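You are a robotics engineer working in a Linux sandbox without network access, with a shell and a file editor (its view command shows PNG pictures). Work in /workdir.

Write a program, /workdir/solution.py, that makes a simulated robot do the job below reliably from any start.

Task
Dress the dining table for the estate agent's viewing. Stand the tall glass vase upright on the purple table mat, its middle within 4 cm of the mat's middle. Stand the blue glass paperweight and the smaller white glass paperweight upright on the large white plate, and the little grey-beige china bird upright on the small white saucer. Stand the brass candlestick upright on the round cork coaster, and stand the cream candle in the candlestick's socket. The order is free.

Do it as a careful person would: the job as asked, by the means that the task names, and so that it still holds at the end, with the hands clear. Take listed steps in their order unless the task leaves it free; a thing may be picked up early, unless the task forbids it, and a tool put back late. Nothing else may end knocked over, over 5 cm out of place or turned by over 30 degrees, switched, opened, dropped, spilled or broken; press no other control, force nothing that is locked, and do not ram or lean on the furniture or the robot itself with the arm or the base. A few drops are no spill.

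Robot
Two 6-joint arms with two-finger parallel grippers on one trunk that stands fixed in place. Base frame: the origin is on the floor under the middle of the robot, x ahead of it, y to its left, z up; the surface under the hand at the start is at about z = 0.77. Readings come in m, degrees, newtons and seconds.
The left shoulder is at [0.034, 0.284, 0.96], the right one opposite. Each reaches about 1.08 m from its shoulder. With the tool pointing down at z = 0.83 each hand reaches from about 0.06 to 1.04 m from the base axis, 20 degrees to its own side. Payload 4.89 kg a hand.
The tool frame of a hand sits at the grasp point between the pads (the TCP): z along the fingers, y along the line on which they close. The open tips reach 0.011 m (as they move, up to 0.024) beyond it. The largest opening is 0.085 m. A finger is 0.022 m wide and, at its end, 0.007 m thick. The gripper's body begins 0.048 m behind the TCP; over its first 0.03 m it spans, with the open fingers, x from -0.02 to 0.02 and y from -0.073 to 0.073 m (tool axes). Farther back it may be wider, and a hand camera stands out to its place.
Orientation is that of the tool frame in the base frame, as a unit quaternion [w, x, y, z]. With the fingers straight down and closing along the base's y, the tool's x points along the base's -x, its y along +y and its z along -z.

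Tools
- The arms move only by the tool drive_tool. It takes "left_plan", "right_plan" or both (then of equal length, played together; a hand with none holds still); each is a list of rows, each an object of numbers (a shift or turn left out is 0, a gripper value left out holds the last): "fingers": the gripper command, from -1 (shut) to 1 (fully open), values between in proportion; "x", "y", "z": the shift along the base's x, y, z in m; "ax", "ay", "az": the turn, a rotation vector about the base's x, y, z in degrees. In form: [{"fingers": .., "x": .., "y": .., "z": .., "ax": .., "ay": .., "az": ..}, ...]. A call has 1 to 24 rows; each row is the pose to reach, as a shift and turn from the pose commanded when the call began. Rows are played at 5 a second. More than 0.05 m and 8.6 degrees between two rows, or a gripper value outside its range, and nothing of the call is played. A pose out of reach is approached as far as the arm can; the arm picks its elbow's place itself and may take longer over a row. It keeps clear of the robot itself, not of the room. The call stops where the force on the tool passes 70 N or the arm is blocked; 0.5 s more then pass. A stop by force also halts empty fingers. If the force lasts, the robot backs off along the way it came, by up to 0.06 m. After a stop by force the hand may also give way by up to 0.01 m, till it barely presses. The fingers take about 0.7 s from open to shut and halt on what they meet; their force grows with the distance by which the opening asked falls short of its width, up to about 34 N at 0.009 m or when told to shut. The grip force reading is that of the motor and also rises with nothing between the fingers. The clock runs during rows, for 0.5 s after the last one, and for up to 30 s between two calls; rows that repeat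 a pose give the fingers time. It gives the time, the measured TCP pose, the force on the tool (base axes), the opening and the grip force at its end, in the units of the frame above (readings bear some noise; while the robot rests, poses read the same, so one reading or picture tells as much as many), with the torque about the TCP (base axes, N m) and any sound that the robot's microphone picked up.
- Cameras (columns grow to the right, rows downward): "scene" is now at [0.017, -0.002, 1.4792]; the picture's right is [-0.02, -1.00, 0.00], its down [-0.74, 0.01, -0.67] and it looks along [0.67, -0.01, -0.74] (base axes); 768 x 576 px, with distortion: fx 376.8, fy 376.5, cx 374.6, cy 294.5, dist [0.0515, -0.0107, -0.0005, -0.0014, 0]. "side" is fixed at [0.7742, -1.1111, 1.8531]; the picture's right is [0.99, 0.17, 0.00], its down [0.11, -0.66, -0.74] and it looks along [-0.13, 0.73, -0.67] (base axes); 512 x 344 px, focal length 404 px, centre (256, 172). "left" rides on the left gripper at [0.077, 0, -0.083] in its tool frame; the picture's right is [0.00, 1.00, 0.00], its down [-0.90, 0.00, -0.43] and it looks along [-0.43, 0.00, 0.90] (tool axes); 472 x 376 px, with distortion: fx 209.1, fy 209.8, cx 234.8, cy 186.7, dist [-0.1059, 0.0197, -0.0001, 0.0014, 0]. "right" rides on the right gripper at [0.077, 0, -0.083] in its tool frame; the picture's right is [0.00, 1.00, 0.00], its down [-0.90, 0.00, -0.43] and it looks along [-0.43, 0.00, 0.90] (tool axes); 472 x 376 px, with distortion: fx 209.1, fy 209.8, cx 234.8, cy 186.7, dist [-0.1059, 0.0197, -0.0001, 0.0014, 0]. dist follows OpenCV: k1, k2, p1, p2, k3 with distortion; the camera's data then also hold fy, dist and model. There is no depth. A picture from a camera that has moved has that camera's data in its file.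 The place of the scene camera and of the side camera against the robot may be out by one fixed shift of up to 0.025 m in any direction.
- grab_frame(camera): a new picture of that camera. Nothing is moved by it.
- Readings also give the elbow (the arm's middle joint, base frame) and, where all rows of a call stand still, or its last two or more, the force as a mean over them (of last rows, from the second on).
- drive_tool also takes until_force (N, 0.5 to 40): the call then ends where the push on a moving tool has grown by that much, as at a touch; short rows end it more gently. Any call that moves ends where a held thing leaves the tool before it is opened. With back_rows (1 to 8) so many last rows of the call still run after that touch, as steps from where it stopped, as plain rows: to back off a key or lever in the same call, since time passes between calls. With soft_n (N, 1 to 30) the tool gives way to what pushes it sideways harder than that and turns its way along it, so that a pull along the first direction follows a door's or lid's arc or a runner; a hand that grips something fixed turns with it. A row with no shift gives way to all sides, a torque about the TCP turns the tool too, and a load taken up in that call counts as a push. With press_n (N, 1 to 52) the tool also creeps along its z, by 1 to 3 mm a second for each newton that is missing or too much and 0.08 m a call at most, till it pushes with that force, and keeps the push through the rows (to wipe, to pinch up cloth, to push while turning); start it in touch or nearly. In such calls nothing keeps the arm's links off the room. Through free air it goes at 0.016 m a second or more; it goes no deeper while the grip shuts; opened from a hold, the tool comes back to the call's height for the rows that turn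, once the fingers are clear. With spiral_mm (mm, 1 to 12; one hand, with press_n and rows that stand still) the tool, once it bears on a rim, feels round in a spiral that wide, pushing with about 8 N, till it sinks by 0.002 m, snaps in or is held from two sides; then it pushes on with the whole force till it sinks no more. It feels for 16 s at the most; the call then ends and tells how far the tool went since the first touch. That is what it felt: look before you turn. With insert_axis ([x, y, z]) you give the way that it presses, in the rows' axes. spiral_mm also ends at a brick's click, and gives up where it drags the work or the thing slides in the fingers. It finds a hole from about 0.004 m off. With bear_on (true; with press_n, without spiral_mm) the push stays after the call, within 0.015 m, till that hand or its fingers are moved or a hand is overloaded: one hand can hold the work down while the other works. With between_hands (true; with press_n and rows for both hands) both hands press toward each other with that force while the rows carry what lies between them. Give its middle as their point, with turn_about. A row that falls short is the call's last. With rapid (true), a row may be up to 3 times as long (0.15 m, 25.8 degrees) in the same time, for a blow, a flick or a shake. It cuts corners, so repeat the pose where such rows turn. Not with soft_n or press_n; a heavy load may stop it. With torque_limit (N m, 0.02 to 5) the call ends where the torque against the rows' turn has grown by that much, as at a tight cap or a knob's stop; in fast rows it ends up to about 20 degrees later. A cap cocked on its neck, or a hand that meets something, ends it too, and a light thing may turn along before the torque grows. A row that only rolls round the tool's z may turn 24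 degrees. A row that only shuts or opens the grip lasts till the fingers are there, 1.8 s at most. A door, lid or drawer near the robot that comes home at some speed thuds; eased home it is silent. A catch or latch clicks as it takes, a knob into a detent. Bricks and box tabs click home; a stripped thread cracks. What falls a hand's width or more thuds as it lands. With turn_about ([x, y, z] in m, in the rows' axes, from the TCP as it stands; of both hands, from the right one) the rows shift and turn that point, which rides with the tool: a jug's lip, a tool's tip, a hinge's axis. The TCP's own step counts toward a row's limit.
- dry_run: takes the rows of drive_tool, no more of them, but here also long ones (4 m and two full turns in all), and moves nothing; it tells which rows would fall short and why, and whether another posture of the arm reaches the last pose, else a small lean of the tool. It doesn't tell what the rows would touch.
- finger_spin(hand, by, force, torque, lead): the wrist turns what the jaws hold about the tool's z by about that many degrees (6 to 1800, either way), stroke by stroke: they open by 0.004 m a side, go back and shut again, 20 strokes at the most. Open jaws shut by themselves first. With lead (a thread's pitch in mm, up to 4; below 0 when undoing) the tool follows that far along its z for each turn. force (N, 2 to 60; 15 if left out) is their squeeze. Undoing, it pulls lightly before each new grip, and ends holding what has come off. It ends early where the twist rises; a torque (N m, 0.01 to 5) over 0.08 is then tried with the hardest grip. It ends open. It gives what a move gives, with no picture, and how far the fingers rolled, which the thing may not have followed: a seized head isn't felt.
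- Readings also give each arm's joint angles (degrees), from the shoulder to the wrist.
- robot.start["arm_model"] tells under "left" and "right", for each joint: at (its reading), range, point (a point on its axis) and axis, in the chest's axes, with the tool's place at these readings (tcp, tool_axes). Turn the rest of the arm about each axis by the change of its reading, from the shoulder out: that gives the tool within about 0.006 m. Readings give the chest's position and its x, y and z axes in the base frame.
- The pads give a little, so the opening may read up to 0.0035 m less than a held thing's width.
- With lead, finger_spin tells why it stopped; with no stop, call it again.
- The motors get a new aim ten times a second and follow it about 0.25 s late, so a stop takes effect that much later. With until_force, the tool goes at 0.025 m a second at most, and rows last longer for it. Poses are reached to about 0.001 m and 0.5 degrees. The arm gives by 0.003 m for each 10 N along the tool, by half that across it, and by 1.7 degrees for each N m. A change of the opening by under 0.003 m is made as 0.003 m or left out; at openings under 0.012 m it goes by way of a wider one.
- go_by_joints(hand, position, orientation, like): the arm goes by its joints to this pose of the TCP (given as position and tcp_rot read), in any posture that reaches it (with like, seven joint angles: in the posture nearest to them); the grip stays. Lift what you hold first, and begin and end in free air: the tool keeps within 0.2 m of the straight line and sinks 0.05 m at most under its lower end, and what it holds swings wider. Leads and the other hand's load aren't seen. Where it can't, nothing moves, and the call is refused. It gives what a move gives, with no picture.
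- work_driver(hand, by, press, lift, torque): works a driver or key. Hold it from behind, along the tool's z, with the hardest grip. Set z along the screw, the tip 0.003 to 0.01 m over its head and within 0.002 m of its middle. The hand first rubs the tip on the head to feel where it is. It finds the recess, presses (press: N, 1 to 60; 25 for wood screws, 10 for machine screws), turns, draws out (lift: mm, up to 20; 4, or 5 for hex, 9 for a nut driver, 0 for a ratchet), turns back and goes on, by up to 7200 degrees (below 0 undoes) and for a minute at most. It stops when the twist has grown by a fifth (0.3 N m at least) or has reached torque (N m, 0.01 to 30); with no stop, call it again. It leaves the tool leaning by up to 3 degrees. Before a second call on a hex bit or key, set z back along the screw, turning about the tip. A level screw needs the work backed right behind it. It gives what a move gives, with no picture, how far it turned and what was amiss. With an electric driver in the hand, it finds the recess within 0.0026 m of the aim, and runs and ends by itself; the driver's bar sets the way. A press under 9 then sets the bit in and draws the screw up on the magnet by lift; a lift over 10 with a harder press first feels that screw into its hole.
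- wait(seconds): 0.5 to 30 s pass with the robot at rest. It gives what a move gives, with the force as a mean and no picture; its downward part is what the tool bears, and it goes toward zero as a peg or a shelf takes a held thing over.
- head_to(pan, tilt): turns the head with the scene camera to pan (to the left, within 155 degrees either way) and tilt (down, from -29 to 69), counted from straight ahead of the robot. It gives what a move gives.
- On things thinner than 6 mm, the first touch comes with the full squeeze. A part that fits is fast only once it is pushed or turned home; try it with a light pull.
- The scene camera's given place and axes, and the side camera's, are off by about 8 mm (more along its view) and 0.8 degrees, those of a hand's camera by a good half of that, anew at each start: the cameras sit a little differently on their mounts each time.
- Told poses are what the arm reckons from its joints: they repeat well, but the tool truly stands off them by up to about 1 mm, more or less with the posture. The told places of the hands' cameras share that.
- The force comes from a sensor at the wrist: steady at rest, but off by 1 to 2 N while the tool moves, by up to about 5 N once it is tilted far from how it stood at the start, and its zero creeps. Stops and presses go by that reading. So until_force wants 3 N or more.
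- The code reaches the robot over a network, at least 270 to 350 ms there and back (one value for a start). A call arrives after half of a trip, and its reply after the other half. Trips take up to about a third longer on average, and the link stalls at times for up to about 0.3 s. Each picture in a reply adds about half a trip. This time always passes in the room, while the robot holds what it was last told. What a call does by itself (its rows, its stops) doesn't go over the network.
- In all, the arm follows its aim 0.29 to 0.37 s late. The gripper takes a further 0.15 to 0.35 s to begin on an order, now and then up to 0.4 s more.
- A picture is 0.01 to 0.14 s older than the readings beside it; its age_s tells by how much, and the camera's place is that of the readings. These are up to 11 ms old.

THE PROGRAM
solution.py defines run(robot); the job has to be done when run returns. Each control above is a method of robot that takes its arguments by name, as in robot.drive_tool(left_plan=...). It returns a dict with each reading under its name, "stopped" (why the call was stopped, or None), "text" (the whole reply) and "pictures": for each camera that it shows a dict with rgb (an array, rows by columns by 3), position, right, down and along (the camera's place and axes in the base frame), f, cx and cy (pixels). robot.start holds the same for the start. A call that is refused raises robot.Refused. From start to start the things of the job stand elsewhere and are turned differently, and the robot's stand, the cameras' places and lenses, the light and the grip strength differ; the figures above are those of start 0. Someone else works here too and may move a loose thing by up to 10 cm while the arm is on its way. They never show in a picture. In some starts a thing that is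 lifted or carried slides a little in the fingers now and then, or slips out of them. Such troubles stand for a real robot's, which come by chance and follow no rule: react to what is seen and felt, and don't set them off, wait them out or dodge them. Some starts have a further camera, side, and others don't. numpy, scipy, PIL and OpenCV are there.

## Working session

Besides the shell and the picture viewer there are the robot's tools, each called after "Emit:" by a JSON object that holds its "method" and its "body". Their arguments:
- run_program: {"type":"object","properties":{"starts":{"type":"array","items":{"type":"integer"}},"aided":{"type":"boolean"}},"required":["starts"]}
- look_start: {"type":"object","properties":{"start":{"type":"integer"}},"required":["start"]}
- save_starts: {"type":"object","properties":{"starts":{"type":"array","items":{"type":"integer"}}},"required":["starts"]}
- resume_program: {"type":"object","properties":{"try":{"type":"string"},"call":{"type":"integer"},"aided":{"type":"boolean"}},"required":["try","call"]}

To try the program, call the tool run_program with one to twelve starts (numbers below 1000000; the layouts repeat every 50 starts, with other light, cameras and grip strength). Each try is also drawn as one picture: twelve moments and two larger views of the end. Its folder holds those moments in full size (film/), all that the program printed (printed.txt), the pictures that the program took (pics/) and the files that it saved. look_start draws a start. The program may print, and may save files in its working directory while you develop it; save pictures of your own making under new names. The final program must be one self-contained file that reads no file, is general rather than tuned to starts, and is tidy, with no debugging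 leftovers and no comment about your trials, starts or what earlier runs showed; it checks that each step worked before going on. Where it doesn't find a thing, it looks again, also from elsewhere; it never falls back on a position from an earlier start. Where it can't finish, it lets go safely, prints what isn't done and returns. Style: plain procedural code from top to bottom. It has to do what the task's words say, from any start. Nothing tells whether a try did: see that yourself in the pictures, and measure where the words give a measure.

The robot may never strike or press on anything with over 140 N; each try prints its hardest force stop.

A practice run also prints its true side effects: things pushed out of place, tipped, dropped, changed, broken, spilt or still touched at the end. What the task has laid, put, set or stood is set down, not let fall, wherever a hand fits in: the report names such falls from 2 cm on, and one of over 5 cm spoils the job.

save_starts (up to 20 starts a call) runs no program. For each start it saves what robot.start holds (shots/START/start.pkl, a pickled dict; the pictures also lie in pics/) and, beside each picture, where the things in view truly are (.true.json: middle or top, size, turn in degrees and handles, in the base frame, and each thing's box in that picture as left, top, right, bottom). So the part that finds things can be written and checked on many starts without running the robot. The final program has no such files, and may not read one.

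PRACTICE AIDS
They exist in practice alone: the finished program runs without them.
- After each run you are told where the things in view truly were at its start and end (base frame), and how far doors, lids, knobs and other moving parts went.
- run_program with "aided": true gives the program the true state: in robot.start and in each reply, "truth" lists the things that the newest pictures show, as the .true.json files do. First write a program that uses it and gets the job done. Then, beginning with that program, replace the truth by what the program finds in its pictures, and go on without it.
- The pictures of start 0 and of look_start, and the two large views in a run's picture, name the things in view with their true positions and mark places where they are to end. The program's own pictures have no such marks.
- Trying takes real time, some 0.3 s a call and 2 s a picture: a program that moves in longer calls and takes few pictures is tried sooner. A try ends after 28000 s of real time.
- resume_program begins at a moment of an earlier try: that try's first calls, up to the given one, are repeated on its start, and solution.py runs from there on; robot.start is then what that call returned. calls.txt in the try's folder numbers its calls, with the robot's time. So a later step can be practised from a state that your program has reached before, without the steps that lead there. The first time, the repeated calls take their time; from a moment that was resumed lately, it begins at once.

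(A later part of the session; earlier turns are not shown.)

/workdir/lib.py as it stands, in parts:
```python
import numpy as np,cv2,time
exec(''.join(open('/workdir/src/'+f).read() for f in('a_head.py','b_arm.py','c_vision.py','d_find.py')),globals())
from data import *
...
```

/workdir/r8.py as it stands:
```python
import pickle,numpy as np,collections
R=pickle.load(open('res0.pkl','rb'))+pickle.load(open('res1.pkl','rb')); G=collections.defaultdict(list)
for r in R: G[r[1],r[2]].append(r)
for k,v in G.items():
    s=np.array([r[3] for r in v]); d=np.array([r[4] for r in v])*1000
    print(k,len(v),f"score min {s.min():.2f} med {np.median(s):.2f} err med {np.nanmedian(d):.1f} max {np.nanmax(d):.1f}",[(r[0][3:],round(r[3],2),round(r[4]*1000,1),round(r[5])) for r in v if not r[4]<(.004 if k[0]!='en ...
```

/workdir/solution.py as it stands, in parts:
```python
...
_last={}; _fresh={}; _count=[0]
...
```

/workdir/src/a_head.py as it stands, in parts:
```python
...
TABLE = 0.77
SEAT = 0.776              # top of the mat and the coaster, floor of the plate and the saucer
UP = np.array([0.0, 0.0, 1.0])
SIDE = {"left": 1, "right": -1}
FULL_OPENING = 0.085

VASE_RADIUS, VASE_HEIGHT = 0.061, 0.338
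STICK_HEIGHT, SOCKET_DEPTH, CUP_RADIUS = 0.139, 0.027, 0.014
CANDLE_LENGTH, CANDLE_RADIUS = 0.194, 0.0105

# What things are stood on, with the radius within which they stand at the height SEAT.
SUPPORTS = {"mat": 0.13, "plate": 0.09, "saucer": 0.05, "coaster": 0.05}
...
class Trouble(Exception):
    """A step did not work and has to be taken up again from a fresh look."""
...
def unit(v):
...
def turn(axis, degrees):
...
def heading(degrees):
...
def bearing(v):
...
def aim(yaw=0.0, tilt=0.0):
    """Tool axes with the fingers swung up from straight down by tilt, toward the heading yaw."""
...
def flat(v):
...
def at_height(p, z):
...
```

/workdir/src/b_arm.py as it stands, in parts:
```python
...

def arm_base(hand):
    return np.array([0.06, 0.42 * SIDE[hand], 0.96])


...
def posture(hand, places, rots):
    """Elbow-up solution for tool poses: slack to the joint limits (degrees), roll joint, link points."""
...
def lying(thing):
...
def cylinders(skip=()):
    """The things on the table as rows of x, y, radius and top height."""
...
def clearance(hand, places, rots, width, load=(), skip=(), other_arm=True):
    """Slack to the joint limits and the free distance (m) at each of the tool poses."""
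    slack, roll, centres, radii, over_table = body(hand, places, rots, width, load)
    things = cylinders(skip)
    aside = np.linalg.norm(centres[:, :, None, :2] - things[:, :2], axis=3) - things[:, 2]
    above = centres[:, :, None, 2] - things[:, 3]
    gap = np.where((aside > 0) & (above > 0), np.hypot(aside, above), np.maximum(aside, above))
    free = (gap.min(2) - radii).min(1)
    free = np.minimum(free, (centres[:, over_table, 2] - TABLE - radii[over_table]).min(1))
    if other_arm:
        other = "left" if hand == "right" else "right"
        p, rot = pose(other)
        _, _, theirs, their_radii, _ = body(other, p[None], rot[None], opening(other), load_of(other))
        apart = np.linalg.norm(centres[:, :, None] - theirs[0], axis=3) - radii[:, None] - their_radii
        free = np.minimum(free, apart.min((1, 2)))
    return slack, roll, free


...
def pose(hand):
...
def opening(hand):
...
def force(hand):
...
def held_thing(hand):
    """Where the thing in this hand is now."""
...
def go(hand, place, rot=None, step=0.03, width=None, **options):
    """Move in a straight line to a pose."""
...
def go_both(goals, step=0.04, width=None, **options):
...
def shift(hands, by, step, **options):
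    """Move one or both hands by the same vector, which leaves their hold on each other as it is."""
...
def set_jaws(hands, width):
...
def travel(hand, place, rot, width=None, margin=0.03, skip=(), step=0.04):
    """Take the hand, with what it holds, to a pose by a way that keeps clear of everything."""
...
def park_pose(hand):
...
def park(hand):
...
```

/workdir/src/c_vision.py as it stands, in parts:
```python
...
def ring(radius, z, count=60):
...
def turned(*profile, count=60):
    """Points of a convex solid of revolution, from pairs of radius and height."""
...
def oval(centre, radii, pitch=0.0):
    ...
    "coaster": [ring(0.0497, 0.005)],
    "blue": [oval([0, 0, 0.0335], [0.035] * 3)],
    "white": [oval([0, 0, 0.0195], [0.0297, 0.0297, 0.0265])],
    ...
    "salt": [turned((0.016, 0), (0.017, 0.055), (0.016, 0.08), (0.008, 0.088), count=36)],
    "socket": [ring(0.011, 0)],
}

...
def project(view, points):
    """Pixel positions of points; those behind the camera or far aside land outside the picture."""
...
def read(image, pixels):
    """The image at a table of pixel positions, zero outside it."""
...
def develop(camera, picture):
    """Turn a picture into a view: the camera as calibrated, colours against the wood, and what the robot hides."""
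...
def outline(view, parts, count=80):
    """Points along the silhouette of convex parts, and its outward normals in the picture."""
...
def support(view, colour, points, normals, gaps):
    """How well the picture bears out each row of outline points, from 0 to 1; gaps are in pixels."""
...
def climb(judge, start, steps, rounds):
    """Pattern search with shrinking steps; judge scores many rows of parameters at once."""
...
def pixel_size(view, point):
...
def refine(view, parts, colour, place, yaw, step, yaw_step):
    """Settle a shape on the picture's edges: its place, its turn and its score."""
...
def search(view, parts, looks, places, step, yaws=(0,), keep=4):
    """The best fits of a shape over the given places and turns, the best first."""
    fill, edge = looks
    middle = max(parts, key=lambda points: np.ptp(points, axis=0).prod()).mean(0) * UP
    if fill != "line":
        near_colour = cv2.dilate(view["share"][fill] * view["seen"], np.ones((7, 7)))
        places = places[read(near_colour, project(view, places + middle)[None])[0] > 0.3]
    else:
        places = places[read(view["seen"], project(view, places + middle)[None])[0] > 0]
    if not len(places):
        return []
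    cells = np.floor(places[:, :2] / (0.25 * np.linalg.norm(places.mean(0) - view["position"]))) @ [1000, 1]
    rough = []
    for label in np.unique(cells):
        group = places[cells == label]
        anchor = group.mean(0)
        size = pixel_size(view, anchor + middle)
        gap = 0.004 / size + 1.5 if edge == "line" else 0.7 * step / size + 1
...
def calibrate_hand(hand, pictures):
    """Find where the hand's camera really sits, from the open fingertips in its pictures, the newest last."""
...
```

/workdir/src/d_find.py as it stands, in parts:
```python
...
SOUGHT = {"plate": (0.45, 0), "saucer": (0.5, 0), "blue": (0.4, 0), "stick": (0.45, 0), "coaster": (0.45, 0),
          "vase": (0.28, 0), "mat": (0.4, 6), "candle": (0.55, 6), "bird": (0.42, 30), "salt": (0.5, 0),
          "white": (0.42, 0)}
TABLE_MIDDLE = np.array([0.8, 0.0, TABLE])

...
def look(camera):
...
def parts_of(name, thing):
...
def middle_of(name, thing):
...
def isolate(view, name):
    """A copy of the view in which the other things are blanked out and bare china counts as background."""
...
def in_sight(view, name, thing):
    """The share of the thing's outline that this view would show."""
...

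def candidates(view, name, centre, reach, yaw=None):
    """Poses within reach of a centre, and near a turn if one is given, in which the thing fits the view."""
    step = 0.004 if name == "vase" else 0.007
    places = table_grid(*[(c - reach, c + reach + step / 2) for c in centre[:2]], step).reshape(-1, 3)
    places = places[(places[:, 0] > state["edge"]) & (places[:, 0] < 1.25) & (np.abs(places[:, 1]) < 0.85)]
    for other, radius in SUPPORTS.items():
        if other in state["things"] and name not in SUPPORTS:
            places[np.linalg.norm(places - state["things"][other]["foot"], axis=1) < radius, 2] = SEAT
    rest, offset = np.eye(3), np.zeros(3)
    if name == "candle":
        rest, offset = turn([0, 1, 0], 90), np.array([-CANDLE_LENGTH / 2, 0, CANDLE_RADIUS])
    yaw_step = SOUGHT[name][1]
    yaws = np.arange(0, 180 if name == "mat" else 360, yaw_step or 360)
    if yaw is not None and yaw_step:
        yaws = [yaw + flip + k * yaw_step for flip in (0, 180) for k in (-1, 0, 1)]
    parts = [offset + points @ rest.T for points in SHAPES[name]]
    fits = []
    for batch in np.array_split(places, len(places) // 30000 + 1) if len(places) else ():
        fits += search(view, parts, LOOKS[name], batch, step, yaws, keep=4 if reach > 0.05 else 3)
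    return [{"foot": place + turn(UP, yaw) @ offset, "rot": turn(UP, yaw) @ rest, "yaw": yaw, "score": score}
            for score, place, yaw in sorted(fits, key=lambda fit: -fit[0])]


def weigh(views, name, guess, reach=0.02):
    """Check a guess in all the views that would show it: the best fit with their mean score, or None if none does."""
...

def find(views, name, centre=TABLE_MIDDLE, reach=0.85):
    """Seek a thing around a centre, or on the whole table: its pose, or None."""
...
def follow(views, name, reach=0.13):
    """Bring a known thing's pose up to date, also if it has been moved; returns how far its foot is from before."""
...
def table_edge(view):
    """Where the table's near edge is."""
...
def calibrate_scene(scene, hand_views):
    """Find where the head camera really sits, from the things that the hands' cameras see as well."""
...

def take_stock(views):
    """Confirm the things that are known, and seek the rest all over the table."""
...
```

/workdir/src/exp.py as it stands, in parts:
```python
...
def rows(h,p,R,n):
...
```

View /workdir/viz/a.png

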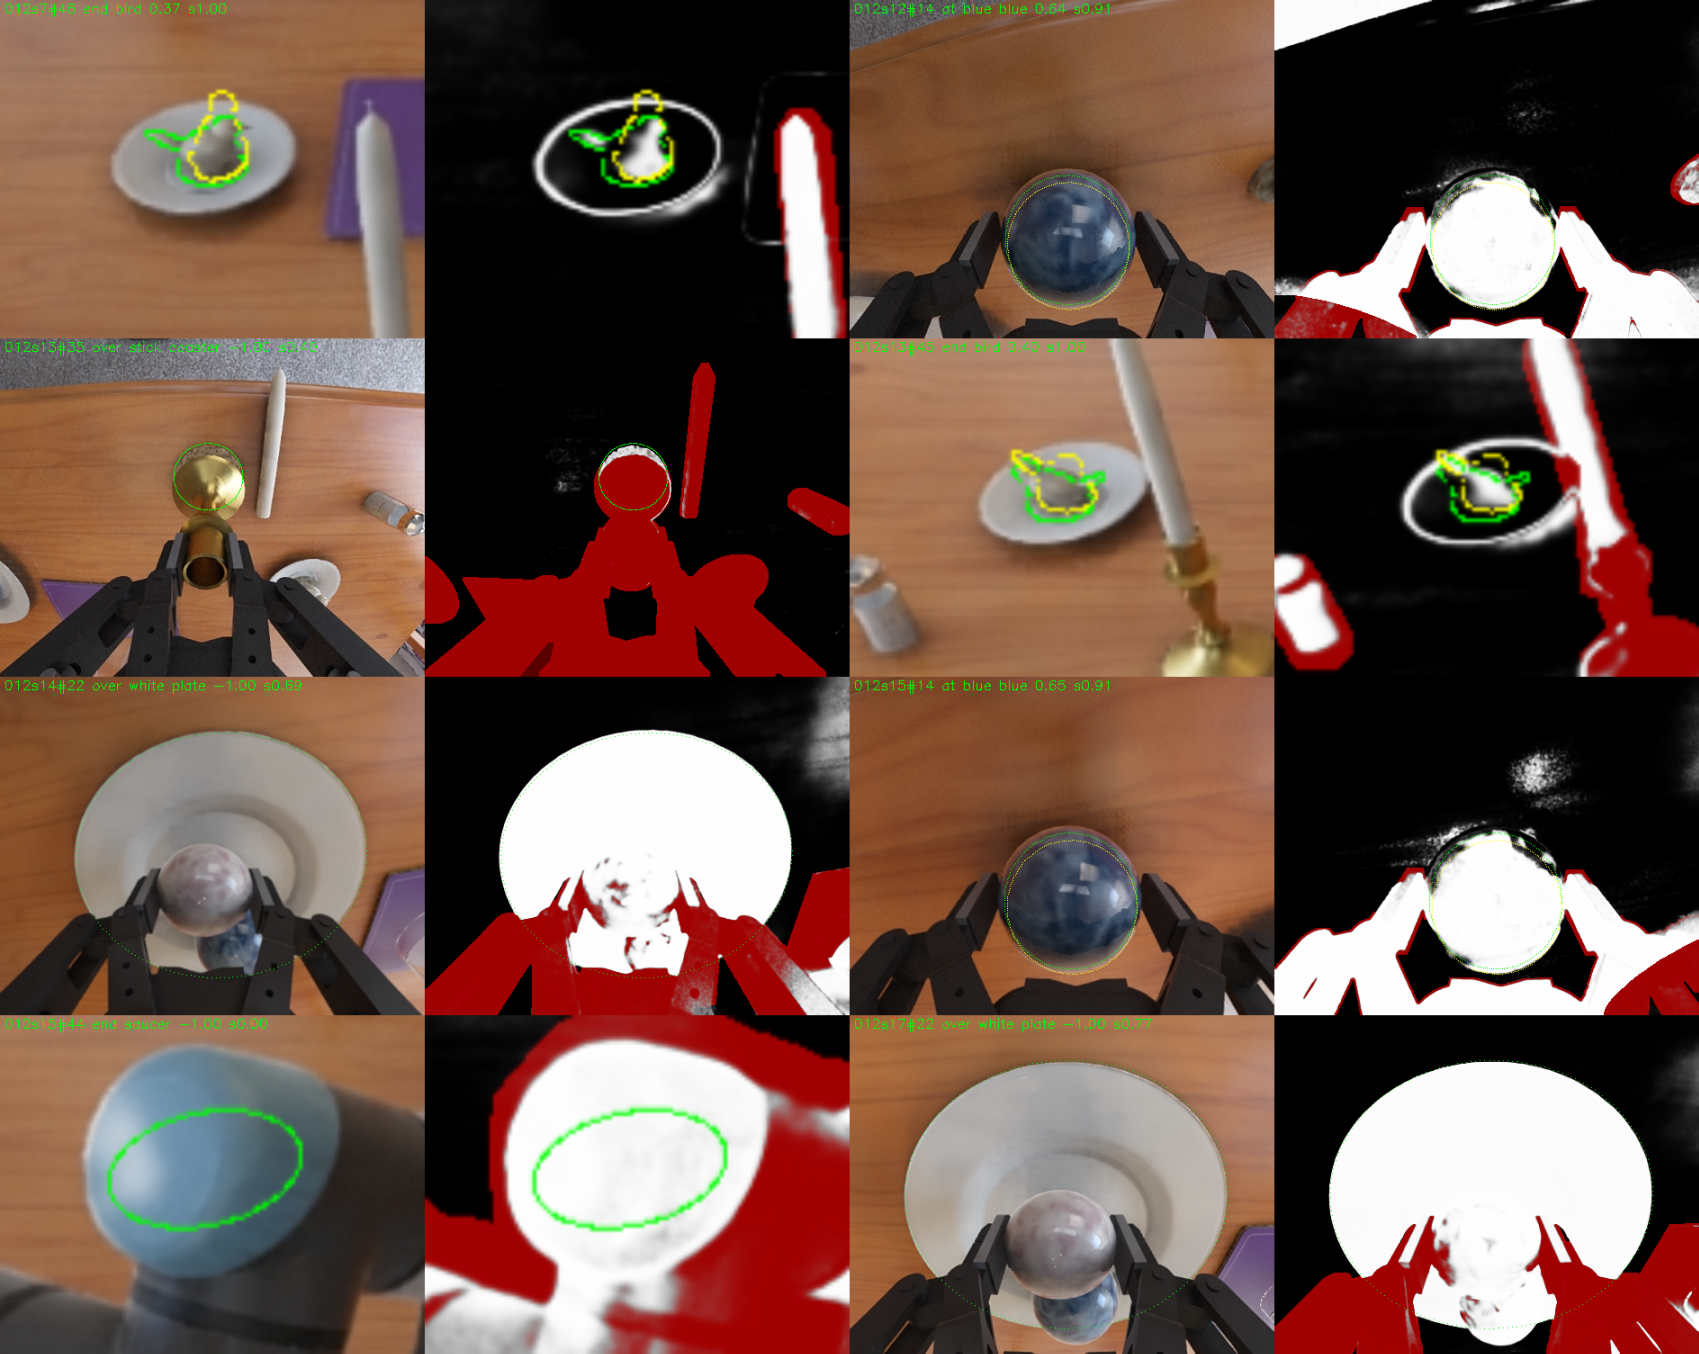

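```bash
cd /workdir && python3 - <<'E'
s=open('src/c_vision.py').read()
s=s.replace('''oval([0, 0, 0.0335], [0.035] * 3)''','''oval([0, 0, 0.036], [0.0347] * 3)''')
old=s[s.index('    if fill != "line":\n        near_colour'):s.index('    if not len(places):')]
new='''    likely = np.ones_like(view["seen"]) if fill == "line" else np.maximum(view["share"][fill], view["seen"] == 0)
    places = places[read(cv2.dilate(likely, np.ones((7, 7))), project(view, places + middle)[None])[0] > 0.3]
'''
s=s.replace(old,new)
s=s.replace('''    "socket": [ring(0.011, 0)],
''','')
open('src/c_vision.py','w').write(s)

s=open('src/d_find.py').read()
s=s.replace('"bird": (0.42, 30)','"bird": (0.35, 30)')
s=s.replace('''def candidates(view, name, centre, reach, yaw=None):
    """Poses within reach of a centre, and near a turn if one is given, in which the thing fits the view."""''','''def candidates(view, name, centre, reach, near_yaws=()):
    """Poses within reach of a centre, and near one of the turns if any are given, in which the thing fits the view."""''')
s=s.replace('''    if yaw is not None and yaw_step:
        yaws = [yaw + flip + k * yaw_step for flip in (0, 180) for k in (-1, 0, 1)]
''','''    if near_yaws and yaw_step:
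        yaws = [yaw + k * yaw_step for yaw in near_yaws for k in (-1, 0, 1)]
''')
old=s[s.index('def weigh('):s.index('def find(')]
new='''def weigh(views, name, guess):
    """Check a guess in all the views that would show it: their common fit and mean score, or None if none does."""
    fits, weights = [], []
    for view in views:
        shown = in_sight(view, name, guess)
        if shown > 0.3:
            yaws = (guess["yaw"], guess["yaw"] + 180) if shown > 0.9 else (guess["yaw"],)
            found = candidates(view, name, middle_of(name, guess), 0.02, yaws)
            fits.append(found[0] if found else {**guess, "score": 0.0})
            weights.append(shown / pixel_size(view, middle_of(name, guess)))
    if not fits:
        return None
    scores, feet = (np.array([fit[key] for fit in fits]) for key in ("score", "foot"))
    trust = (scores * weights) ** 2 + 1e-9
    best = fits[int(np.argmax(trust))]
    foot = np.average(feet, 0, trust * (np.linalg.norm(feet - best["foot"], axis=1) < 0.015))
    return {**best, "foot": foot, "score": float(np.average(scores, weights=weights))}


'''
s=s.replace(old,new)
old=s[s.index('def take_stock'):]
new='''def find_socket(view):
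    """The middle of the socket's mouth as this view shows it."""
    follow([view], "stick")
    view = isolate(view, "stick")
    view["share"]["hole"] = np.clip(1 - np.exp(view["bright"]), 0, 1)
    top = state["things"]["stick"]["foot"] + STICK_HEIGHT * UP
    top, _, score = refine(view, [ring(SOCKET_RADIUS, 0)], "hole", top, 0, 0.003, 0)
    if score < 0.15:
        raise Trouble("the socket is not to be seen")
    return top


def fit_candle(views, candle):
    """Settle the place and the lean of a candle that is about upright on several views."""
    views = [isolate(view, "candle") for view in views]

    def posed(row):
        return {**candle, "foot": row[:3], "rot": turn([*row[3:], 0], 1) @ candle["rot"]}

    def judge(rows, scale):
        moved, total = rows - rows[0], 0
        swings = np.radians(np.c_[moved[:, 3:], np.zeros(len(rows))])[:, None]
        for view in views:
            points, normals = outline(view, parts_of("candle", posed(rows[0])), 240)
            gap = max(1.5, 0.005 * scale / pixel_size(view, candle["foot"]))
            points = points + moved[:, None, :3] + np.cross(swings, points - rows[0, :3])
            total += support(view, "china", points, normals, (0.4 * gap, gap, 1.6 * gap))
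        return total / len(views)

    best = climb(judge, (*candle["foot"], 0, 0), (0.003, 0.003, 0.003, 1.5, 1.5), 8)
    return {**posed(best), "score": float(judge(best[None], 0)[0])}


def take_stock(views):
    """Confirm the things that are known, and seek the rest all over the table."""
    things = state["things"]
    for name in [name for name in SOUGHT if name in things]:
        if name == "candle" and not lying(things[name]):
            if fit_candle(views, things[name])["score"] < LEAST_CANDLE_SCORE:
                del things[name]
            continue
        fit = weigh([isolate(view, name) for view in views], name, things[name])
        if fit and fit["score"] < SOUGHT[name][0]:
            del things[name]
        elif fit and flat(fit["foot"] - things[name]["foot"]) > 0.015:
            things[name] = fit
    for name in SOUGHT:
        fit = name not in things and find(views, name)
        if fit:
            things[name] = fit
'''
s=s.replace(old,new)
s=s.replace('TABLE_MIDDLE =','LEAST_CANDLE_SCORE = 0.2\nTABLE_MIDDLE =')
open('src/d_find.py','w').write(s)
s=open('src/a_head.py').read()
s=s.replace("STICK_HEIGHT, SOCKET_DEPTH, CUP_RADIUS = 0.139, 0.027, 0.014","STICK_HEIGHT, CUP_RADIUS, SOCKET_RADIUS = 0.139, 0.014, 0.011")
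open('src/a_head.py','w').write(s)
E
cat > src/e_job.py <<'E'


# ---------------------------------------------------------------- looking over the table

# Places of the left hand (mirrored for the right) with the turn and the tilt of the tool, from which the table is seen.
LOOKOUTS = [((0.50, 0.36, 1.2), -10, 12), ((0.64, 0.2, 1.24), 15, 5), ((0.66, 0.56, 1.16), -45, 15)]


def lookout_poses(lookout):
    (x, y, z), yaw, tilt = lookout
    return {hand: (np.array([x, y * side, z]), aim(yaw * side, tilt)) for hand, side in SIDE.items()}


def get_ready():
    """Raise the hands over everything, and calibrate the cameras."""
    command("head_to", pan=0, tilt=45)
    raised = {hand: (at_height(pose(hand)[0], 1.21), pose(hand)[1]) for hand in SIDE}
    pictures = {hand: [] for hand in SIDE}
    for poses in (raised, {hand: park_pose(hand) for hand in SIDE}, lookout_poses(LOOKOUTS[0])):
        go_both(poses, width=FULL_OPENING)
        for hand in SIDE:
            pictures[hand].append(take_picture(hand))
    for hand in SIDE:
        calibrate_hand(hand, pictures[hand])
    scene = take_picture("scene")
    state["edge"] = table_edge(develop("scene", scene)) - 0.03
    calibrate_scene(develop("scene", scene), [develop(hand, pictures[hand][-1]) for hand in SIDE])
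    state["edge"] = table_edge(develop("scene", scene))


def survey():
    """Look over the whole table, and from further places for as long as something is missing."""
    for lookout in LOOKOUTS:
        for hand, goal in sorted(lookout_poses(lookout).items(), key=lambda item: pose(item[0])[0][2]):
            if np.linalg.norm(pose(hand)[0] - goal[0]) > 0.01:
                travel(hand, *goal, width=FULL_OPENING)
        take_stock([look(camera) for camera in ("scene", *SIDE)])
        if all(name in state["things"] for pair in JOBS.items() for name in pair):
            return


def glance(cameras, name):
    """Bring a thing's place up to date where these cameras show it; returns how far it has moved."""
    views = [look(camera) for camera in cameras]
    shown = max(in_sight(isolate(view, name), name, state["things"][name]) for view in views)
    try:
        return follow(views, name) if shown > 0.3 else 0.0
    except Trouble:
        if shown > 0.6:
            raise
        return 0.0


# ---------------------------------------------------------------- where the things belong

# What is stood on what, in the order of work, and how far from the middle it may end.
JOBS = {"vase": "mat", "blue": "plate", "white": "plate", "bird": "saucer", "stick": "coaster", "candle": "stick"}
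LEEWAY = {"vase": 0.03, "blue": 0.058, "white": 0.06, "bird": 0.022, "stick": 0.018, "candle": 0.012}


def in_place(name):
    thing, under = state["things"].get(name), state["things"].get(JOBS[name])
    return bool(thing and under) and not lying(thing) and flat(thing["foot"] - under["foot"]) < LEEWAY[name]


def goal_of(name):
    """Where the thing's foot is to go; the paperweights share the plate's well."""
    middle = state["things"][JOBS[name]]["foot"]
    if name == "candle":
        return middle + STICK_HEIGHT * UP
    middle = at_height(middle, SEAT)
    if JOBS[name] != "plate":
        return middle
    fellow = "white" if name == "blue" else "blue"
    if not in_place(fellow):
        return middle + (0.04 if name == "blue" else -0.045) * unit(at_height(middle - arm_base("right"), 0))
    away = at_height(middle - state["things"][fellow]["foot"], 0)
    return middle + np.clip(0.085 - flat(away), 0.03, 0.055) * unit(away + 1e-9)


# ---------------------------------------------------------------- taking and setting down with one hand

def spheres(points, radius):
    return np.c_[points, np.full(len(points), radius)]


# The hand that is preferred, the TCP's height over the foot, the opening on the way in, the width that is held,
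# the height of carrying, and spheres that cover the thing.
GRIPS = {
    "blue": {"hand": "right", "height": 0.030, "open": 0.085, "width": 0.0755, "lift": 0.04,
             "cover": spheres([(0, 0, 0.036)], 0.038)},
    "white": {"hand": "right", "height": 0.024, "open": 0.078, "width": 0.0595, "lift": 0.04,
              "cover": spheres([(0, 0, 0.028)], 0.03)},
    "bird": {"hand": "left", "height": 0.033, "open": 0.06, "width": 0.031, "lift": 0.04,
             "cover": np.r_[spheres([(0.006, 0, 0.023), (-0.006, 0, 0.023)], 0.025), spheres([(-0.037, 0, 0.03)], 0.014)]},
    "stick": {"hand": "left", "height": 0.134, "open": 0.06, "width": 0.0275, "lift": 0.025,
              "cover": np.r_[spheres(ring(0.034, 0.011, 10), 0.012), spheres([(0, 0, 0.05), (0, 0, 0.1)], 0.022)]},
    "candle": {"hand": "left", "height": 0.094, "open": 0.04, "width": 0.0208, "lift": 0.03,
               "cover": spheres(np.linspace(0.01, 0.19, 10)[:, None] * UP, 0.012)},
}


def opposite(hand):
    return "left" if hand == "right" else "right"


def grasp_point(name):
    thing = state["things"][name]
    point = thing["foot"] + GRIPS[name]["height"] * thing["rot"][:, 2]
    return point + 0.0163 * UP if lying(thing) else point


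def grasp_turns(name, stays_lying):
    """The ways of pointing the tool at a thing: turn, tilt, and how awkward that is."""
    yaw = state["things"][name]["yaw"]
    if name == "candle" and not stays_lying:
        return [(yaw + skew, -45, abs(skew) / 4) for skew in range(-12, 13, 2)]
    if name in ("candle", "bird"):
        return [(yaw + flip + skew, tilt, abs(skew) / 10 + abs(tilt) / 20)
                for flip, skew, tilt in product((0, 180), (-10, 0, 10), range(-30, 31, 10))]
    return [(yaw, tilt, tilt / 20) for yaw, tilt in product(range(-90, 91, 10), range(0, 41, 10))]


def plan_grasp(name, hand, goals):
    """The best tool axes for taking a thing and for leaving it in one of the goal poses, or None."""
    thing, grip, p = state["things"][name], GRIPS[name], grasp_point(name)
    moves = np.array([goal["rot"] @ thing["rot"].T for goal in goals])
    places = np.array([goal["foot"] for goal in goals]) + moves @ (p - thing["foot"])
    way = unit(at_height(places[0] - p, 0) + 1e-9)
    best, best_cost = None, np.inf
    for yaw, tilt, awkward in grasp_turns(name, lying(goals[0])):
        rot = aim(yaw, tilt)
        slack, roll, free = clearance(hand, p + np.linspace(0, 0.09, 4)[:, None] * UP, np.array([rot] * 4),
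                                      grip["open"], skip=(name,))
        if slack.min() < 0 or free.min() < 0.002:
            continue
        rots = moves @ rot
        there = np.array([clearance(hand, spots, rots, grip["open"], skip=(name,))
                          for spots in (places, places + 0.04 * UP, places - 0.08 * rots[:, :, 2])])
        slack_there, roll_there, free_there = there[:, 0].min(0), there[0, 1], there[:, 2].min(0)
        cost = awkward + 0.5 * abs(rot[:, 1] @ way) + (abs(roll[0]) + np.abs(roll_there)) / 120
        cost += 200 * (max(0, 0.025 - free.min()) + np.maximum(0, 0.025 - free_there))
        cost += np.maximum(0, 8 - np.minimum(slack_there, slack.min())) / 4
        if name == "candle" and not lying(goals[0]):
            cost += np.abs(bearing(rots[:, :, 2].T) + 35 * SIDE[hand]) / 10
        else:
            cost += np.degrees(Rotation.from_matrix(moves).magnitude()) / 120
        cost[(slack_there < 0) | (free_there < 0.002)] = np.inf
        k = int(np.argmin(cost))
        if cost[k] < best_cost:
            best, best_cost = (rot, rots[k], goals[k]), cost[k]
    return best


def upright_goals(name):
    return [{"foot": goal_of(name), "rot": turn(UP, yaw)} for yaw in range(0, 360, 10)]


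def choose_grasp(name, goals):
    """Plan with the preferred hand, else with the other; the idle hand is parked."""
    for hand in (GRIPS[name]["hand"], opposite(GRIPS[name]["hand"])):
        park(opposite(hand))
        plan = plan_grasp(name, hand, goals)
        if plan:
            return hand, *plan
    raise Trouble(f"no way of taking the {name}")


def close_in(name, hand, rot):
    """Bring the open hand down round a thing, looking at each stage; False if the thing is no longer as planned for."""
    planned = state["things"][name]
    travel(hand, grasp_point(name) + 0.09 * UP, rot, width=GRIPS[name]["open"])
    for height, leeway in ((0.045, 0.02), (0.0, 0.006), (None, 0.007)):
        moved = follow([look(hand)], name)
        turned_by = abs((state["things"][name]["yaw"] - planned["yaw"] + 90) % 180 - 90)
        if moved > leeway or turned_by > (4 if name == "candle" else 12):
            return False
        if height is None:
            return True
        if go(hand, grasp_point(name) + height * UP, rot, step=0.005, until_force=5):
            return False


def take(name, goals):
    """Take hold of a thing and lift it: the hand, the tool axes to leave it with, and the goal chosen."""
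    grip = GRIPS[name]
    for _ in range(5):
        hand, rot, rot_to, goal = choose_grasp(name, goals())
        if close_in(name, hand, rot):
            break
        rise(hand, grasp_point(name)[2] + 0.09)
    else:
        raise Trouble(f"the {name} does not stay where it is seen")
    set_jaws([hand], grip["width"] - 0.011)
    if abs(opening(hand) - grip["width"]) > 0.005:
        set_jaws([hand], grip["open"])
        raise Trouble(f"the fingers did not close on the {name}")
    (p, rot), thing = pose(hand), state["things"].pop(name)
    foot, axes = rot.T @ (thing["foot"] - p) * [1, 0, 1], rot.T @ thing["rot"]
    if lying(thing):
        axes = Rotation.align_vectors([axes[:, 2] * [1, 0, 1]], [axes[:, 2]])[0].as_matrix() @ axes
    state["held"][hand] = {"name": name, "foot": foot, "rot": axes, "width": opening(hand), "origin": (p, rot),
                           "spheres": np.c_[foot + grip["cover"][:, :3] @ axes.T, grip["cover"][:, 3]]}
    shift([hand], grip["lift"] * UP, 0.008)
    check_hold(hand)
    return hand, rot_to, goal


def holding(hand):
    return opening(hand) > state["held"][hand]["width"] - 0.005


def check_hold(hand):
    if not holding(hand):
        raise Trouble(f"the {state['held'][hand]['name']} has slipped out of the fingers")


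def place_for(hand, foot, rot):
    """Where the TCP has to be, with these axes, to bring the held thing's foot to a place."""
    return foot - rot @ state["held"][hand]["foot"]


def carry(hand, place, rot):
    travel(hand, place, rot, margin=0.012, step=0.02)
    check_hold(hand)


def release(hand):
    """Open the hand, and note where the thing is left."""
    thing, name = held_thing(hand), state["held"].pop(hand)["name"]
    yaw = bearing(thing["rot"][:, 2 if lying(thing) else 0])
    state["things"][name] = {**thing, "yaw": yaw}
    set_jaws([hand], GRIPS[name]["open"])


def set_down(hand, place, rot):
    """Lower what the hand holds till it is borne, let go of it and draw back."""
    name = state["held"][hand]["name"]
    touched = go(hand, place + 0.012 * UP, rot, step=0.004, until_force=4)
    check_hold(hand)
    if not touched or pose(hand)[0][2] > place[2] + 0.016:
        touched = go(hand, place - 0.012 * UP, rot, step=0.0015, until_force=3)
        check_hold(hand)
    if not touched or pose(hand)[0][2] > place[2] + 0.02:
        raise Trouble(f"the {name} does not come to stand at the right height")
    release(hand)
    go(hand, pose(hand)[0] - 0.08 * rot[:, 2], step=0.02)


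def rise(hand, z):
    if pose(hand)[0][2] < z - 0.005:
        go(hand, at_height(pose(hand)[0], z), step=0.015)


def stand(name):
    """Stand a paperweight, the bird or the candlestick in its place."""
    hand, rot, _ = take(name, lambda: upright_goals(name))
    above = (GRIPS[name]["lift"] - (SEAT - TABLE)) * UP
    glance(["scene"], JOBS[name])
    for _ in range(3):
        carry(hand, place_for(hand, goal_of(name), rot) + above, rot)
        if glance([hand, "scene"], JOBS[name]) < 0.01:
            break
    if go(hand, place_for(hand, goal_of(name), rot) + above, rot, step=0.01):
        raise Trouble(f"the {name} was held up over the {JOBS[name]}")
    set_down(hand, place_for(hand, goal_of(name), rot), rot)
    follow([look(hand)], name)


# ---------------------------------------------------------------- the candle

def inspect_candle():
    """Look at the lying candle from straight above, to tell its foot from its wick."""
    candle = state["things"]["candle"]
    place = at_height(middle_of("candle", candle), TABLE + 0.2)
    hand = "left" if place[1] > -0.1 else "right"
    park(opposite(hand))
    travel(hand, place, aim((candle["yaw"] + 90) % 180 - 90, 0), width=FULL_OPENING)
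    follow([look(hand)], "candle")


def turn_candle_round():
    """Lay the candle on a free spot with its wick toward the robot, from where it can be stood up."""
    obstacles = np.r_[cylinders(skip=("candle",)),
                      [(*state["things"][name]["foot"][:2], radius + 0.03, SEAT)
                       for name, radius in SUPPORTS.items() if name in state["things"]]]
    goals = []
    for x, y in product(state["edge"] + np.array([0.21, 0.25, 0.3]), np.arange(0.1, 0.65, 0.03)):
        line = np.array([x, y]) - np.linspace(0, CANDLE_LENGTH, 9)[:, None] * [1, 0]
        room = (np.linalg.norm(line[:, None] - obstacles[:, :2], axis=2) - obstacles[:, 2]).min()
        goals.append((room, {"foot": np.array([x, y, TABLE + CANDLE_RADIUS]), "rot": turn(UP, 180) @ turn([0, 1, 0], 90)}))
    goals = [goal for room, goal in sorted(goals, key=lambda item: -item[0])[:8] if room > 0.03]
    if not goals:
        raise Trouble("no free spot for the candle")
    hand, rot, goal = take("candle", lambda: goals)
    carry(hand, place_for(hand, goal["foot"], rot) + 0.03 * UP, rot)
    set_down(hand, place_for(hand, goal["foot"], rot), rot)


def watch_socket(hand):
    """Place the other hand so that its camera sees the socket from the side."""
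    watcher, top = opposite(hand), goal_of("candle")
    for apart, distance, tilt in product((90, 80, 70, 60, 50), (0.22, 0.25), (30, 20)):
        yaw = bearing(pose(hand)[1][:, 2]) + apart * SIDE[hand]
        rot = aim(yaw, tilt)
        place = top - distance * heading(yaw) + 0.21 * UP - rot @ CAMERA_IN_HAND
        slack, _, free = clearance(watcher, place[None], rot[None], opening(watcher))
        if slack[0] > 2 and free[0] > 0.025:
            travel(watcher, place, rot)
            return
    raise Trouble("no place from which to watch the socket")


def measure_candle(hand):
    """Measure the held candle against the socket with both hands' cameras; returns where the socket is."""
    views = [look(opposite(hand)), look(hand)]
    seen_aside, top = (find_socket(view) for view in views)
    views[0]["position"] = views[0]["position"] + top - seen_aside
    candle = fit_candle(views, held_thing(hand))
    if candle["score"] < LEAST_CANDLE_SCORE:
        raise Trouble("the candle is not to be seen in the hand")
    p, rot = pose(hand)
    state["held"][hand].update(foot=rot.T @ (candle["foot"] - p), rot=rot.T @ candle["rot"])
    return top


def hold_upright(hand, foot):
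    """Bring the held candle upright with its foot at a place; returns by how many degrees it had to be turned."""
    upright = Rotation.align_vectors([UP], [held_thing(hand)["rot"][:, 2]])[0]
    rot = upright.as_matrix() @ pose(hand)[1]
    go(hand, place_for(hand, foot, rot), rot, step=0.005)
    check_hold(hand)
    return np.degrees(upright.magnitude())


def try_socket(hand, aside):
    """Line the candle up by sight and lower it; returns how deep its foot has sunk."""
    for _ in range(3):
        top = measure_candle(hand)
        offset = np.linalg.norm(held_thing(hand)["foot"] - top - SIGHT_GAP * UP)
        if hold_upright(hand, top + SIGHT_GAP * UP) < 2 and offset < 0.008:
            break
    for _ in range(4):
        miss = top + aside + 0.003 * UP - held_thing(hand)["foot"]
        if flat(miss) < 0.0003 and miss[2] > -0.003:
            break
        shift([hand], miss, 0.004)
    shift([hand], -0.032 * UP, 0.0015, until_force=4)
    check_hold(hand)
    return top[2] - held_thing(hand)["foot"][2]


def stand_candle():
    if not in_place("stick"):
        raise Trouble("the candlestick is not in its place yet")
    inspect_candle()
    park("right")
    if not plan_grasp("candle", "left", upright_goals("candle")):
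        turn_candle_round()
        inspect_candle()
    hand, rot, _ = take("candle", lambda: upright_goals("candle"))
    glance(["scene"], "stick")
    carry(hand, place_for(hand, goal_of("candle") + SIGHT_GAP * UP, rot), rot)
    watch_socket(hand)
    for k in range(12):
        depth = try_socket(hand, 0.0004 * np.sqrt(max(0, k - 1)) * heading(137.5 * k))
        if depth > 0.012:
            break
        shift([hand], (depth + SIGHT_GAP) * UP, 0.006)
    else:
        raise Trouble("the candle does not go into the socket")
    shift([hand], -0.015 * UP, 0.001, until_force=10)
    release(hand)
    go(hand, pose(hand)[0] - 0.08 * pose(hand)[1][:, 2], step=0.015)
    candle = fit_candle([look(camera) for camera in SIDE], state["things"]["candle"])
    if candle["score"] < LEAST_CANDLE_SCORE or candle["rot"][2, 2] < np.cos(np.radians(8)):
        raise Trouble("the candle does not stand upright in the socket")


# ---------------------------------------------------------------- the vase

def rim_pinch(foot, tilt, above=0.0):
    """Poses of both hands that pinch the vase's rim from either side."""
    return {hand: (foot + 0.0565 * heading(82 * side) + (VASE_HEIGHT - 0.009 + above) * UP, aim(-14 * side, tilt))
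            for hand, side in SIDE.items()}


def plan_vase():
    """The tilt of the hands that reaches the mat, and the vase's way there round what stands between."""
    start, mat = state["things"]["vase"]["foot"], at_height(state["things"]["mat"]["foot"], SEAT)
    for tilt, short in ((43, 0), (46, 0), (46, 0.01), (49, 0.01), (52, 0.01), (52, 0.02), (56, 0.025)):
        goal = mat - [short, 0, 0]
        if all(posture(hand, p[None], rot[None])[0][0] > 0 for hand, (p, rot) in rim_pinch(goal, tilt, 0.015).items()):
            break
    obstacles = cylinders(skip=("vase",))
    across = np.cross(UP, unit(at_height(goal - start, 0) + 1e-9))
    shares = np.linspace(0, 1, max(2, int(flat(goal - start) / 0.045) + 1) + 1)[1:]
    best, best_room = None, 0.004
    for aside in (0, 0.02, -0.02, 0.04, -0.04, 0.07, -0.07, 0.1, -0.1):
        way = start + shares[:, None] * (goal - start) + aside * np.sin(np.pi * shares)[:, None] * across
        room = np.linalg.norm(way[:, None, :2] - obstacles[:, :2], axis=2) - obstacles[:, 2] - VASE_RADIUS
        if min(room.min(), 0.025) > best_room + 0.002:
            best, best_room = way, min(room.min(), 0.025)
    if best is None:
        raise Trouble("no clear way for the vase")
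    return tilt, best


def watch_vase():
    """Bring both hands' cameras above the vase and look where it stands."""
    foot = state["things"]["vase"]["foot"]
    goals = {hand: (at_height(foot, 1.21) + 0.14 * heading(180 - 45 * side), aim(-35 * side, 25))
             for hand, side in SIDE.items()}
    if go_both(goals, width=FULL_OPENING):
        raise Trouble("the hands were held up on their way to the vase")
    follow([look(hand) for hand in SIDE], "vase")


def level_vase(unloaded):
    """Raise the hand that bears less of the vase till both bear alike; False if one has lost its hold."""
    for _ in range(5):
        if min(map(opening, SIDE)) < 0.004:
            return False
        borne = {hand: unloaded[hand] - force(hand)[2] for hand in SIDE}
        light, heavy = sorted(SIDE, key=borne.get)
        if borne[heavy] - borne[light] < 7:
            return True
        shift([light], 0.004 * UP, 0.001)
    return False


def move_vase():
    for hand in SIDE:
        rise(hand, 1.18)
    watch_vase()
    glance(["scene", *SIDE], "mat")
    for _ in range(4):
        tilt, way = plan_vase()
        go_both(rim_pinch(state["things"]["vase"]["foot"], tilt, 0.06), width=0.03)
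        if follow([look(hand) for hand in SIDE], "vase") < 0.006:
            break
    else:
        raise Trouble("the vase does not stay where it is seen")
    vase = state["things"]["vase"]
    try:
        if go_both(rim_pinch(vase["foot"], tilt), step=0.005, until_force=5):
            raise Trouble("the fingers met the vase's rim")
        unloaded = {hand: force(hand)[2] for hand in SIDE}
        set_jaws(SIDE, 0)
        if not all(0.005 < opening(hand) < 0.016 for hand in SIDE):
            raise Trouble("the fingers did not close on the vase's rim")
        shift(SIDE, 0.028 * UP, 0.004)
        for stop in way:
            if not level_vase(unloaded):
                break
            before = pose("left")[0]
            held_up = shift(SIDE, at_height(stop - vase["foot"], 0), 0.008)
            vase["foot"] = vase["foot"] + at_height(pose("left")[0] - before, 0)
            if held_up:
                break
        else:
            level_vase(unloaded)
        shift(SIDE, -0.045 * UP, 0.002, until_force=9)
    finally:
        set_jaws(SIDE, 0.03)
        shift(SIDE, np.array([-0.03, 0, 0.06]), 0.012)
    watch_vase()
    glance(["scene", *SIDE], "mat")
    go_both(lookout_poses(LOOKOUTS[0]))


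# ---------------------------------------------------------------- the job

def let_go(hand):
    """Put back what the hand still holds, open it and lift it clear."""
    if hand in state["held"] and holding(hand):
        place, rot = state["held"][hand]["origin"]
        try:
            shift([hand], 0.02 * UP, 0.008)
            park(opposite(hand))
            carry(hand, place + 0.035 * UP, rot)
            set_down(hand, place, rot)
        except Trouble:
            if holding(hand):
                go(hand, at_height(pose(hand)[0], place[2] - 0.01), step=0.004, until_force=4)
    if hand in state["held"]:
        name = state["held"][hand]["name"]
        release(hand)
        rise(hand, pose(hand)[0][2] + 0.09)
        del state["things"][name]
    rise(hand, TABLE + 0.25)


def attempt(step, *arguments):
    """Run a step; says what went wrong and returns False if it did not work."""
    try:
        step(*arguments)
        return True
    except (Trouble, state["robot"].Refused) as trouble:
        print("Trouble:", trouble)
        return False


def do_job(name):
    for needed in (name, JOBS[name]):
        if needed not in state["things"]:
            raise Trouble(f"the {needed} has not been found")
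    if name == "vase":
        move_vase()
    elif name == "candle":
        stand_candle()
    else:
        stand(name)


def run(robot):
    state.update(robot=robot, now=dict(robot.start), things={}, held={}, mounts={}, wood={})
    get_ready()
    attempt(survey)
    tries = dict.fromkeys(JOBS, 0)
    while todo := [name for name in JOBS if not in_place(name) and tries[name] < 6]:
        name = min(todo, key=lambda name: tries[name] // 3)
        tries[name] += 1
        if not attempt(do_job, name):
            for hand in SIDE:
                attempt(let_go, hand)
            attempt(survey)
        elif all(map(in_place, JOBS)):
            attempt(survey)
    for hand in SIDE:
        attempt(park, hand)
    for name in JOBS:
        if not in_place(name):
            print(f"Not done: the {name} does not stand on the {JOBS[name]}.")
E
python3 - <<'E'
s=open('/workdir/src/a_head.py').read()
s=s.replace("FULL_OPENING = 0.085\n","FULL_OPENING = 0.085\nCAMERA_IN_HAND = np.array([0.077, 0.0, -0.083])\n")
s=s.replace("CANDLE_LENGTH, CANDLE_RADIUS = 0.194, 0.0105\n","CANDLE_LENGTH, CANDLE_RADIUS = 0.194, 0.0105\nSIGHT_GAP = 0.025         # with its foot this far above the socket, the candle leaves the socket in sight\n")
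open('/workdir/src/a_head.py','w').write(s)
s=open('/workdir/src/b_arm.py').read()
s=s.replace('''        other = "left" if hand == "right" else "right"
''','''        other = opposite(hand)
''').replace('''def arm_base(hand):''','''def opposite(hand):
    return "left" if hand == "right" else "right"


def arm_base(hand):''')
open('/workdir/src/b_arm.py','w').write(s)
s=open('/workdir/src/e_job.py').read()
s=s.replace('''def opposite(hand):
    return "left" if hand == "right" else "right"


''','')
open('/workdir/src/e_job.py','w').write(s)
E
cat > src/z_dev.py <<'E'


# ---- development logging
import pickle, time, functools, traceback
LOG=[]; STACK=[]
def trace(*a):
    with open('trace.txt','a') as f: print(*a,file=f)
NAMES={'vase':'vase','mat':'mat','plate':'plate','bird':'bird','saucer':'saucer','candlestick':'stick','coaster':'coaster','candle':'candle','shaker':'salt'}
def truth_of(r):
    T={}
    for t in r.get('truth',[]):
        n=t['name']
        n=('blue' if t['size'][0]>0.07 else 'white') if n=='glass paperweight' else NAMES.get(n.split()[-1])
        if n: T[n]=t
    return T
def take_picture(cam):
    import copy
    r=state['robot'].grab_frame(camera=cam)
    LOG.append(dict(tag='/'.join(STACK),cam=cam,pic=r['pictures'][cam],truth=truth_of(r),now={k:v for k,v in state['now'].items() if k not in('pictures','text','truth','arm_model')},
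        state=copy.deepcopy({k:state[k] for k in('things','held','mounts','wood','edge') if k in state})))
    trace('   pic',len(LOG)-1,cam)
    return r['pictures'][cam]
_command=command; _last={}
def command(name,**a):
    r=_command(name,**a)
    if r['stopped'] and 'as much as was asked' not in r['stopped']: print('STOP',r['time_s'],'/'.join(STACK),r['stopped'][:70])
    n=state['now']; hs=[h for h in SIDE if h+'_plan' in a]; ch=[]
    for k,t in truth_of(r).items():
        if k in _last and (np.linalg.norm(np.array(t['centre'])-_last[k]['centre'])>0.0015 or t['tilt']!=_last[k]['tilt']): ch.append(f"{k}{t['centre']} y{t['yaw']:.0f} t{t['tilt']} f{t['foot_top_z'][0]}")
        _last[k]=t
    trace(f"{n['time_s']:.1f}",*[f"{h[0]}{len(a[h+'_plan'])} {np.round(pose(h)[0],4).tolist()} F{n[h+'_contact_force']} w{opening(h)}" for h in hs],(r['stopped'] or '')[11:60],*ch)
    return r
def brief(x):
    if isinstance(x,np.ndarray): return str(np.round(x,4).tolist()) if x.size<4 else '.'
    if isinstance(x,dict): return f"<{brief(x['foot'])} y{x.get('yaw',0):.0f} s{x.get('score',0):.2f} ax{brief(x['rot'][:,2])}>" if 'foot' in x else '.'
    if isinstance(x,(list,tuple)): return '('+','.join(brief(y) for y in x[:4])+')'
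    if isinstance(x,float): return f'{x:.4f}'
    return str(x) if not callable(x) else '.'
def watched(f,push):
    def g(*a,**k):
        if push: STACK.append(f.__name__+(':'+a[0] if a and isinstance(a[0],str) and a[0] not in SIDE else '')); trace('>>','/'.join(STACK))
        try:
            r=f(*a,**k)
            if not push or r is not None: trace('   =',f.__name__,*[x for x in a if isinstance(x,str)],brief(r),brief(state['things'][a[1]]) if f.__name__=='follow' else '')
            if f.__name__=='take_stock': trace(*[f"   {n} {brief(t)}\n" for n,t in state['things'].items()])
            if f.__name__=='try_socket': print(f'poke {r:.3f}',end=' ')
            if f.__name__=='close_in' and not r: print('replan',a[0],end=' ')
            return r
        except Trouble as e: trace('   !',f.__name__,e); raise
        finally:
            if push: STACK.pop()
    return g
for _n in 'get_ready survey do_job close_in set_down inspect_candle turn_candle_round watch_socket try_socket watch_vase let_go glance'.split(): globals()[_n]=watched(globals()[_n],True)
for _n in 'follow calibrate_hand find_socket fit_candle take_stock level_vase hold_upright'.split(): globals()[_n]=watched(globals()[_n],False)
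_run=run
def run(robot):
    t0=time.time()
    try: _run(robot)
    except Exception: traceback.print_exc(file=__import__('sys').stdout)
    finally: pickle.dump(LOG,open('log.pkl','wb'))
    print('real',round(time.time()-t0),'robot',state['now']['time_s'])
E
cat > build.sh <<'E'
#!/bin/bash
cd /workdir/src; cat a_head.py b_arm.py c_vision.py d_find.py e_job.py > ../final.py
if [ "$1" = final ]; then cp ../final.py ../solution.py; else cat ../final.py z_dev.py > ../solution.py; fi
python3 -m py_compile ../solution.py && wc -l ../final.py
E
chmod +x build.sh; ./build.sh; sed -i "s/'d_find.py')/'d_find.py','e_job.py')/" lib.py; export OMP_NUM_THREADS=1; (python3 t8.py 0 & python3 t8.py 1; wait); python3 r8.py
```

```text
1359 ../final.py
('vase far', 'vase') 24 score min 0.62 med 0.69 err med 2.5 max 5.1 [('s13#5', 0.63, 5.1, 0), ('s10#6', 0.62, 4.2, 0)]
('vase near', 'vase') 24 score min 0.41 med 0.66 err med 1.7 max 3.8 []
('vase placed', 'vase') 12 score min 0.28 med 0.39 err med 6.7 max 20.9 [('s7#11', 0.43, 7.1, 0), ('s13#11', 0.43, 20.9, 0), ('s15#11', 0.35, 5.7, 0), ('s17#11', 0.48, 7.9, 0), ('s8#11', 0.3, 4.0, 0), ('s10#11', 0.38, 4.6, 0)]
('pick blue', 'blue') 12 score min 0.75 med 0.83 err med 1.7 max 3.1 []
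('near blue', 'blue') 12 score min 0.73 med 0.83 err med 1.8 max 3.2 []
('at blue', 'blue') 12 score min 0.66 med 0.80 err med 2.0 max 3.9 []
('over blue', 'plate') 10 score min 0.71 med 0.81 err med 1.1 max 3.0 []
('placed blue', 'blue') 10 score min 0.60 med 0.66 err med 3.4 max 4.9 [('s12#17', 0.65, 4.3, 0), ('s14#17', 0.68, 4.8, 0), ('s16#17', 0.66, 4.9, 0)]
('pick white', 'white') 10 score min 0.63 med 0.81 err med 1.2 max 1.8 []
('near white', 'white') 10 score min 0.61 med 0.81 err med 1.2 max 2.3 []
('at white', 'white') 10 score min 0.63 med 0.77 err med 0.9 max 3.1 []
('over white', 'plate') 10 score min 0.93 med 0.98 err med 1.0 max 2.1 []
('placed white', 'white') 10 score min 0.69 med 0.79 err med 0.8 max 2.7 []
('pick bird', 'bird') 12 score min 0.66 med 0.87 err med 0.9 max 13.0 [('s16#25', 0.66, 13.0, -1)]
('near bird', 'bird') 10 score min 0.63 med 0.91 err med 0.7 max 2.5 []
('at bird', 'bird') 10 score min 0.50 med 0.87 err med 0.9 max 1.9 []
('over bird', 'saucer') 10 score min 0.99 med 1.00 err med 1.2 max 1.9 []
('placed bird', 'bird') 10 score min 0.58 med 0.69 err med 2.1 max 3.1 []
('pick stick', 'stick') 11 score min 0.78 med 0.86 err med 1.4 max 2.8 []
('near stick', 'stick') 10 score min 0.86 med 0.89 err med 1.1 max 2.8 []
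('at stick', 'stick') 10 score min 0.86 med 0.91 err med 0.7 max 1.9 []
('over stick', 'coaster') 10 score min 0.00 med 0.55 err med 1.2 max 2.5 [('s13#35', 0, nan, 0), ('s12#36', 0, nan, 0), ('s16#37', 0, nan, 0)]
('placed stick', 'stick') 10 score min 0.76 med 0.82 err med 1.3 max 2.6 []
('pick candle', 'candle') 10 score min 0.84 med 0.93 err med 1.8 max 3.4 []
('at candle', 'candle') 10 score min 0.83 med 0.86 err med 2.4 max 3.4 []
('end', 'vase') 10 score min 0.33 med 0.47 err med 5.1 max 12.5 [('s18#45', 0.36, 12.5, 0)]
('end', 'blue') 10 score min 0.85 med 0.87 err med 7.5 max 9.8 []
('end', 'white') 10 score min 0.67 med 0.79 err med 4.9 max 8.7 []
('end', 'bird') 10 score min 0.00 med 0.48 err med 9.6 max 15.9 [('s7#46', 0.38, 14.6, 77), ('s13#45', 0.39, 15.9, 155), ('s15#44', 0, nan, 0), ('s12#45', 0, nan, 0), ('s18#45', 0.76, 13.1, -163)]
('end', 'stick') 10 score min 0.85 med 0.88 err med 3.3 max 7.2 []
('end', 'plate') 10 score min 0.99 med 0.99 err med 2.0 max 3.8 []
('end', 'saucer') 10 score min 0.00 med 0.97 err med 2.9 max 6.5 [('s15#44', 0, nan, 0), ('s12#45', 0, nan, 0)]
('end', 'mat') 10 score min 0.85 med 0.94 err med 2.0 max 6.1 []
```

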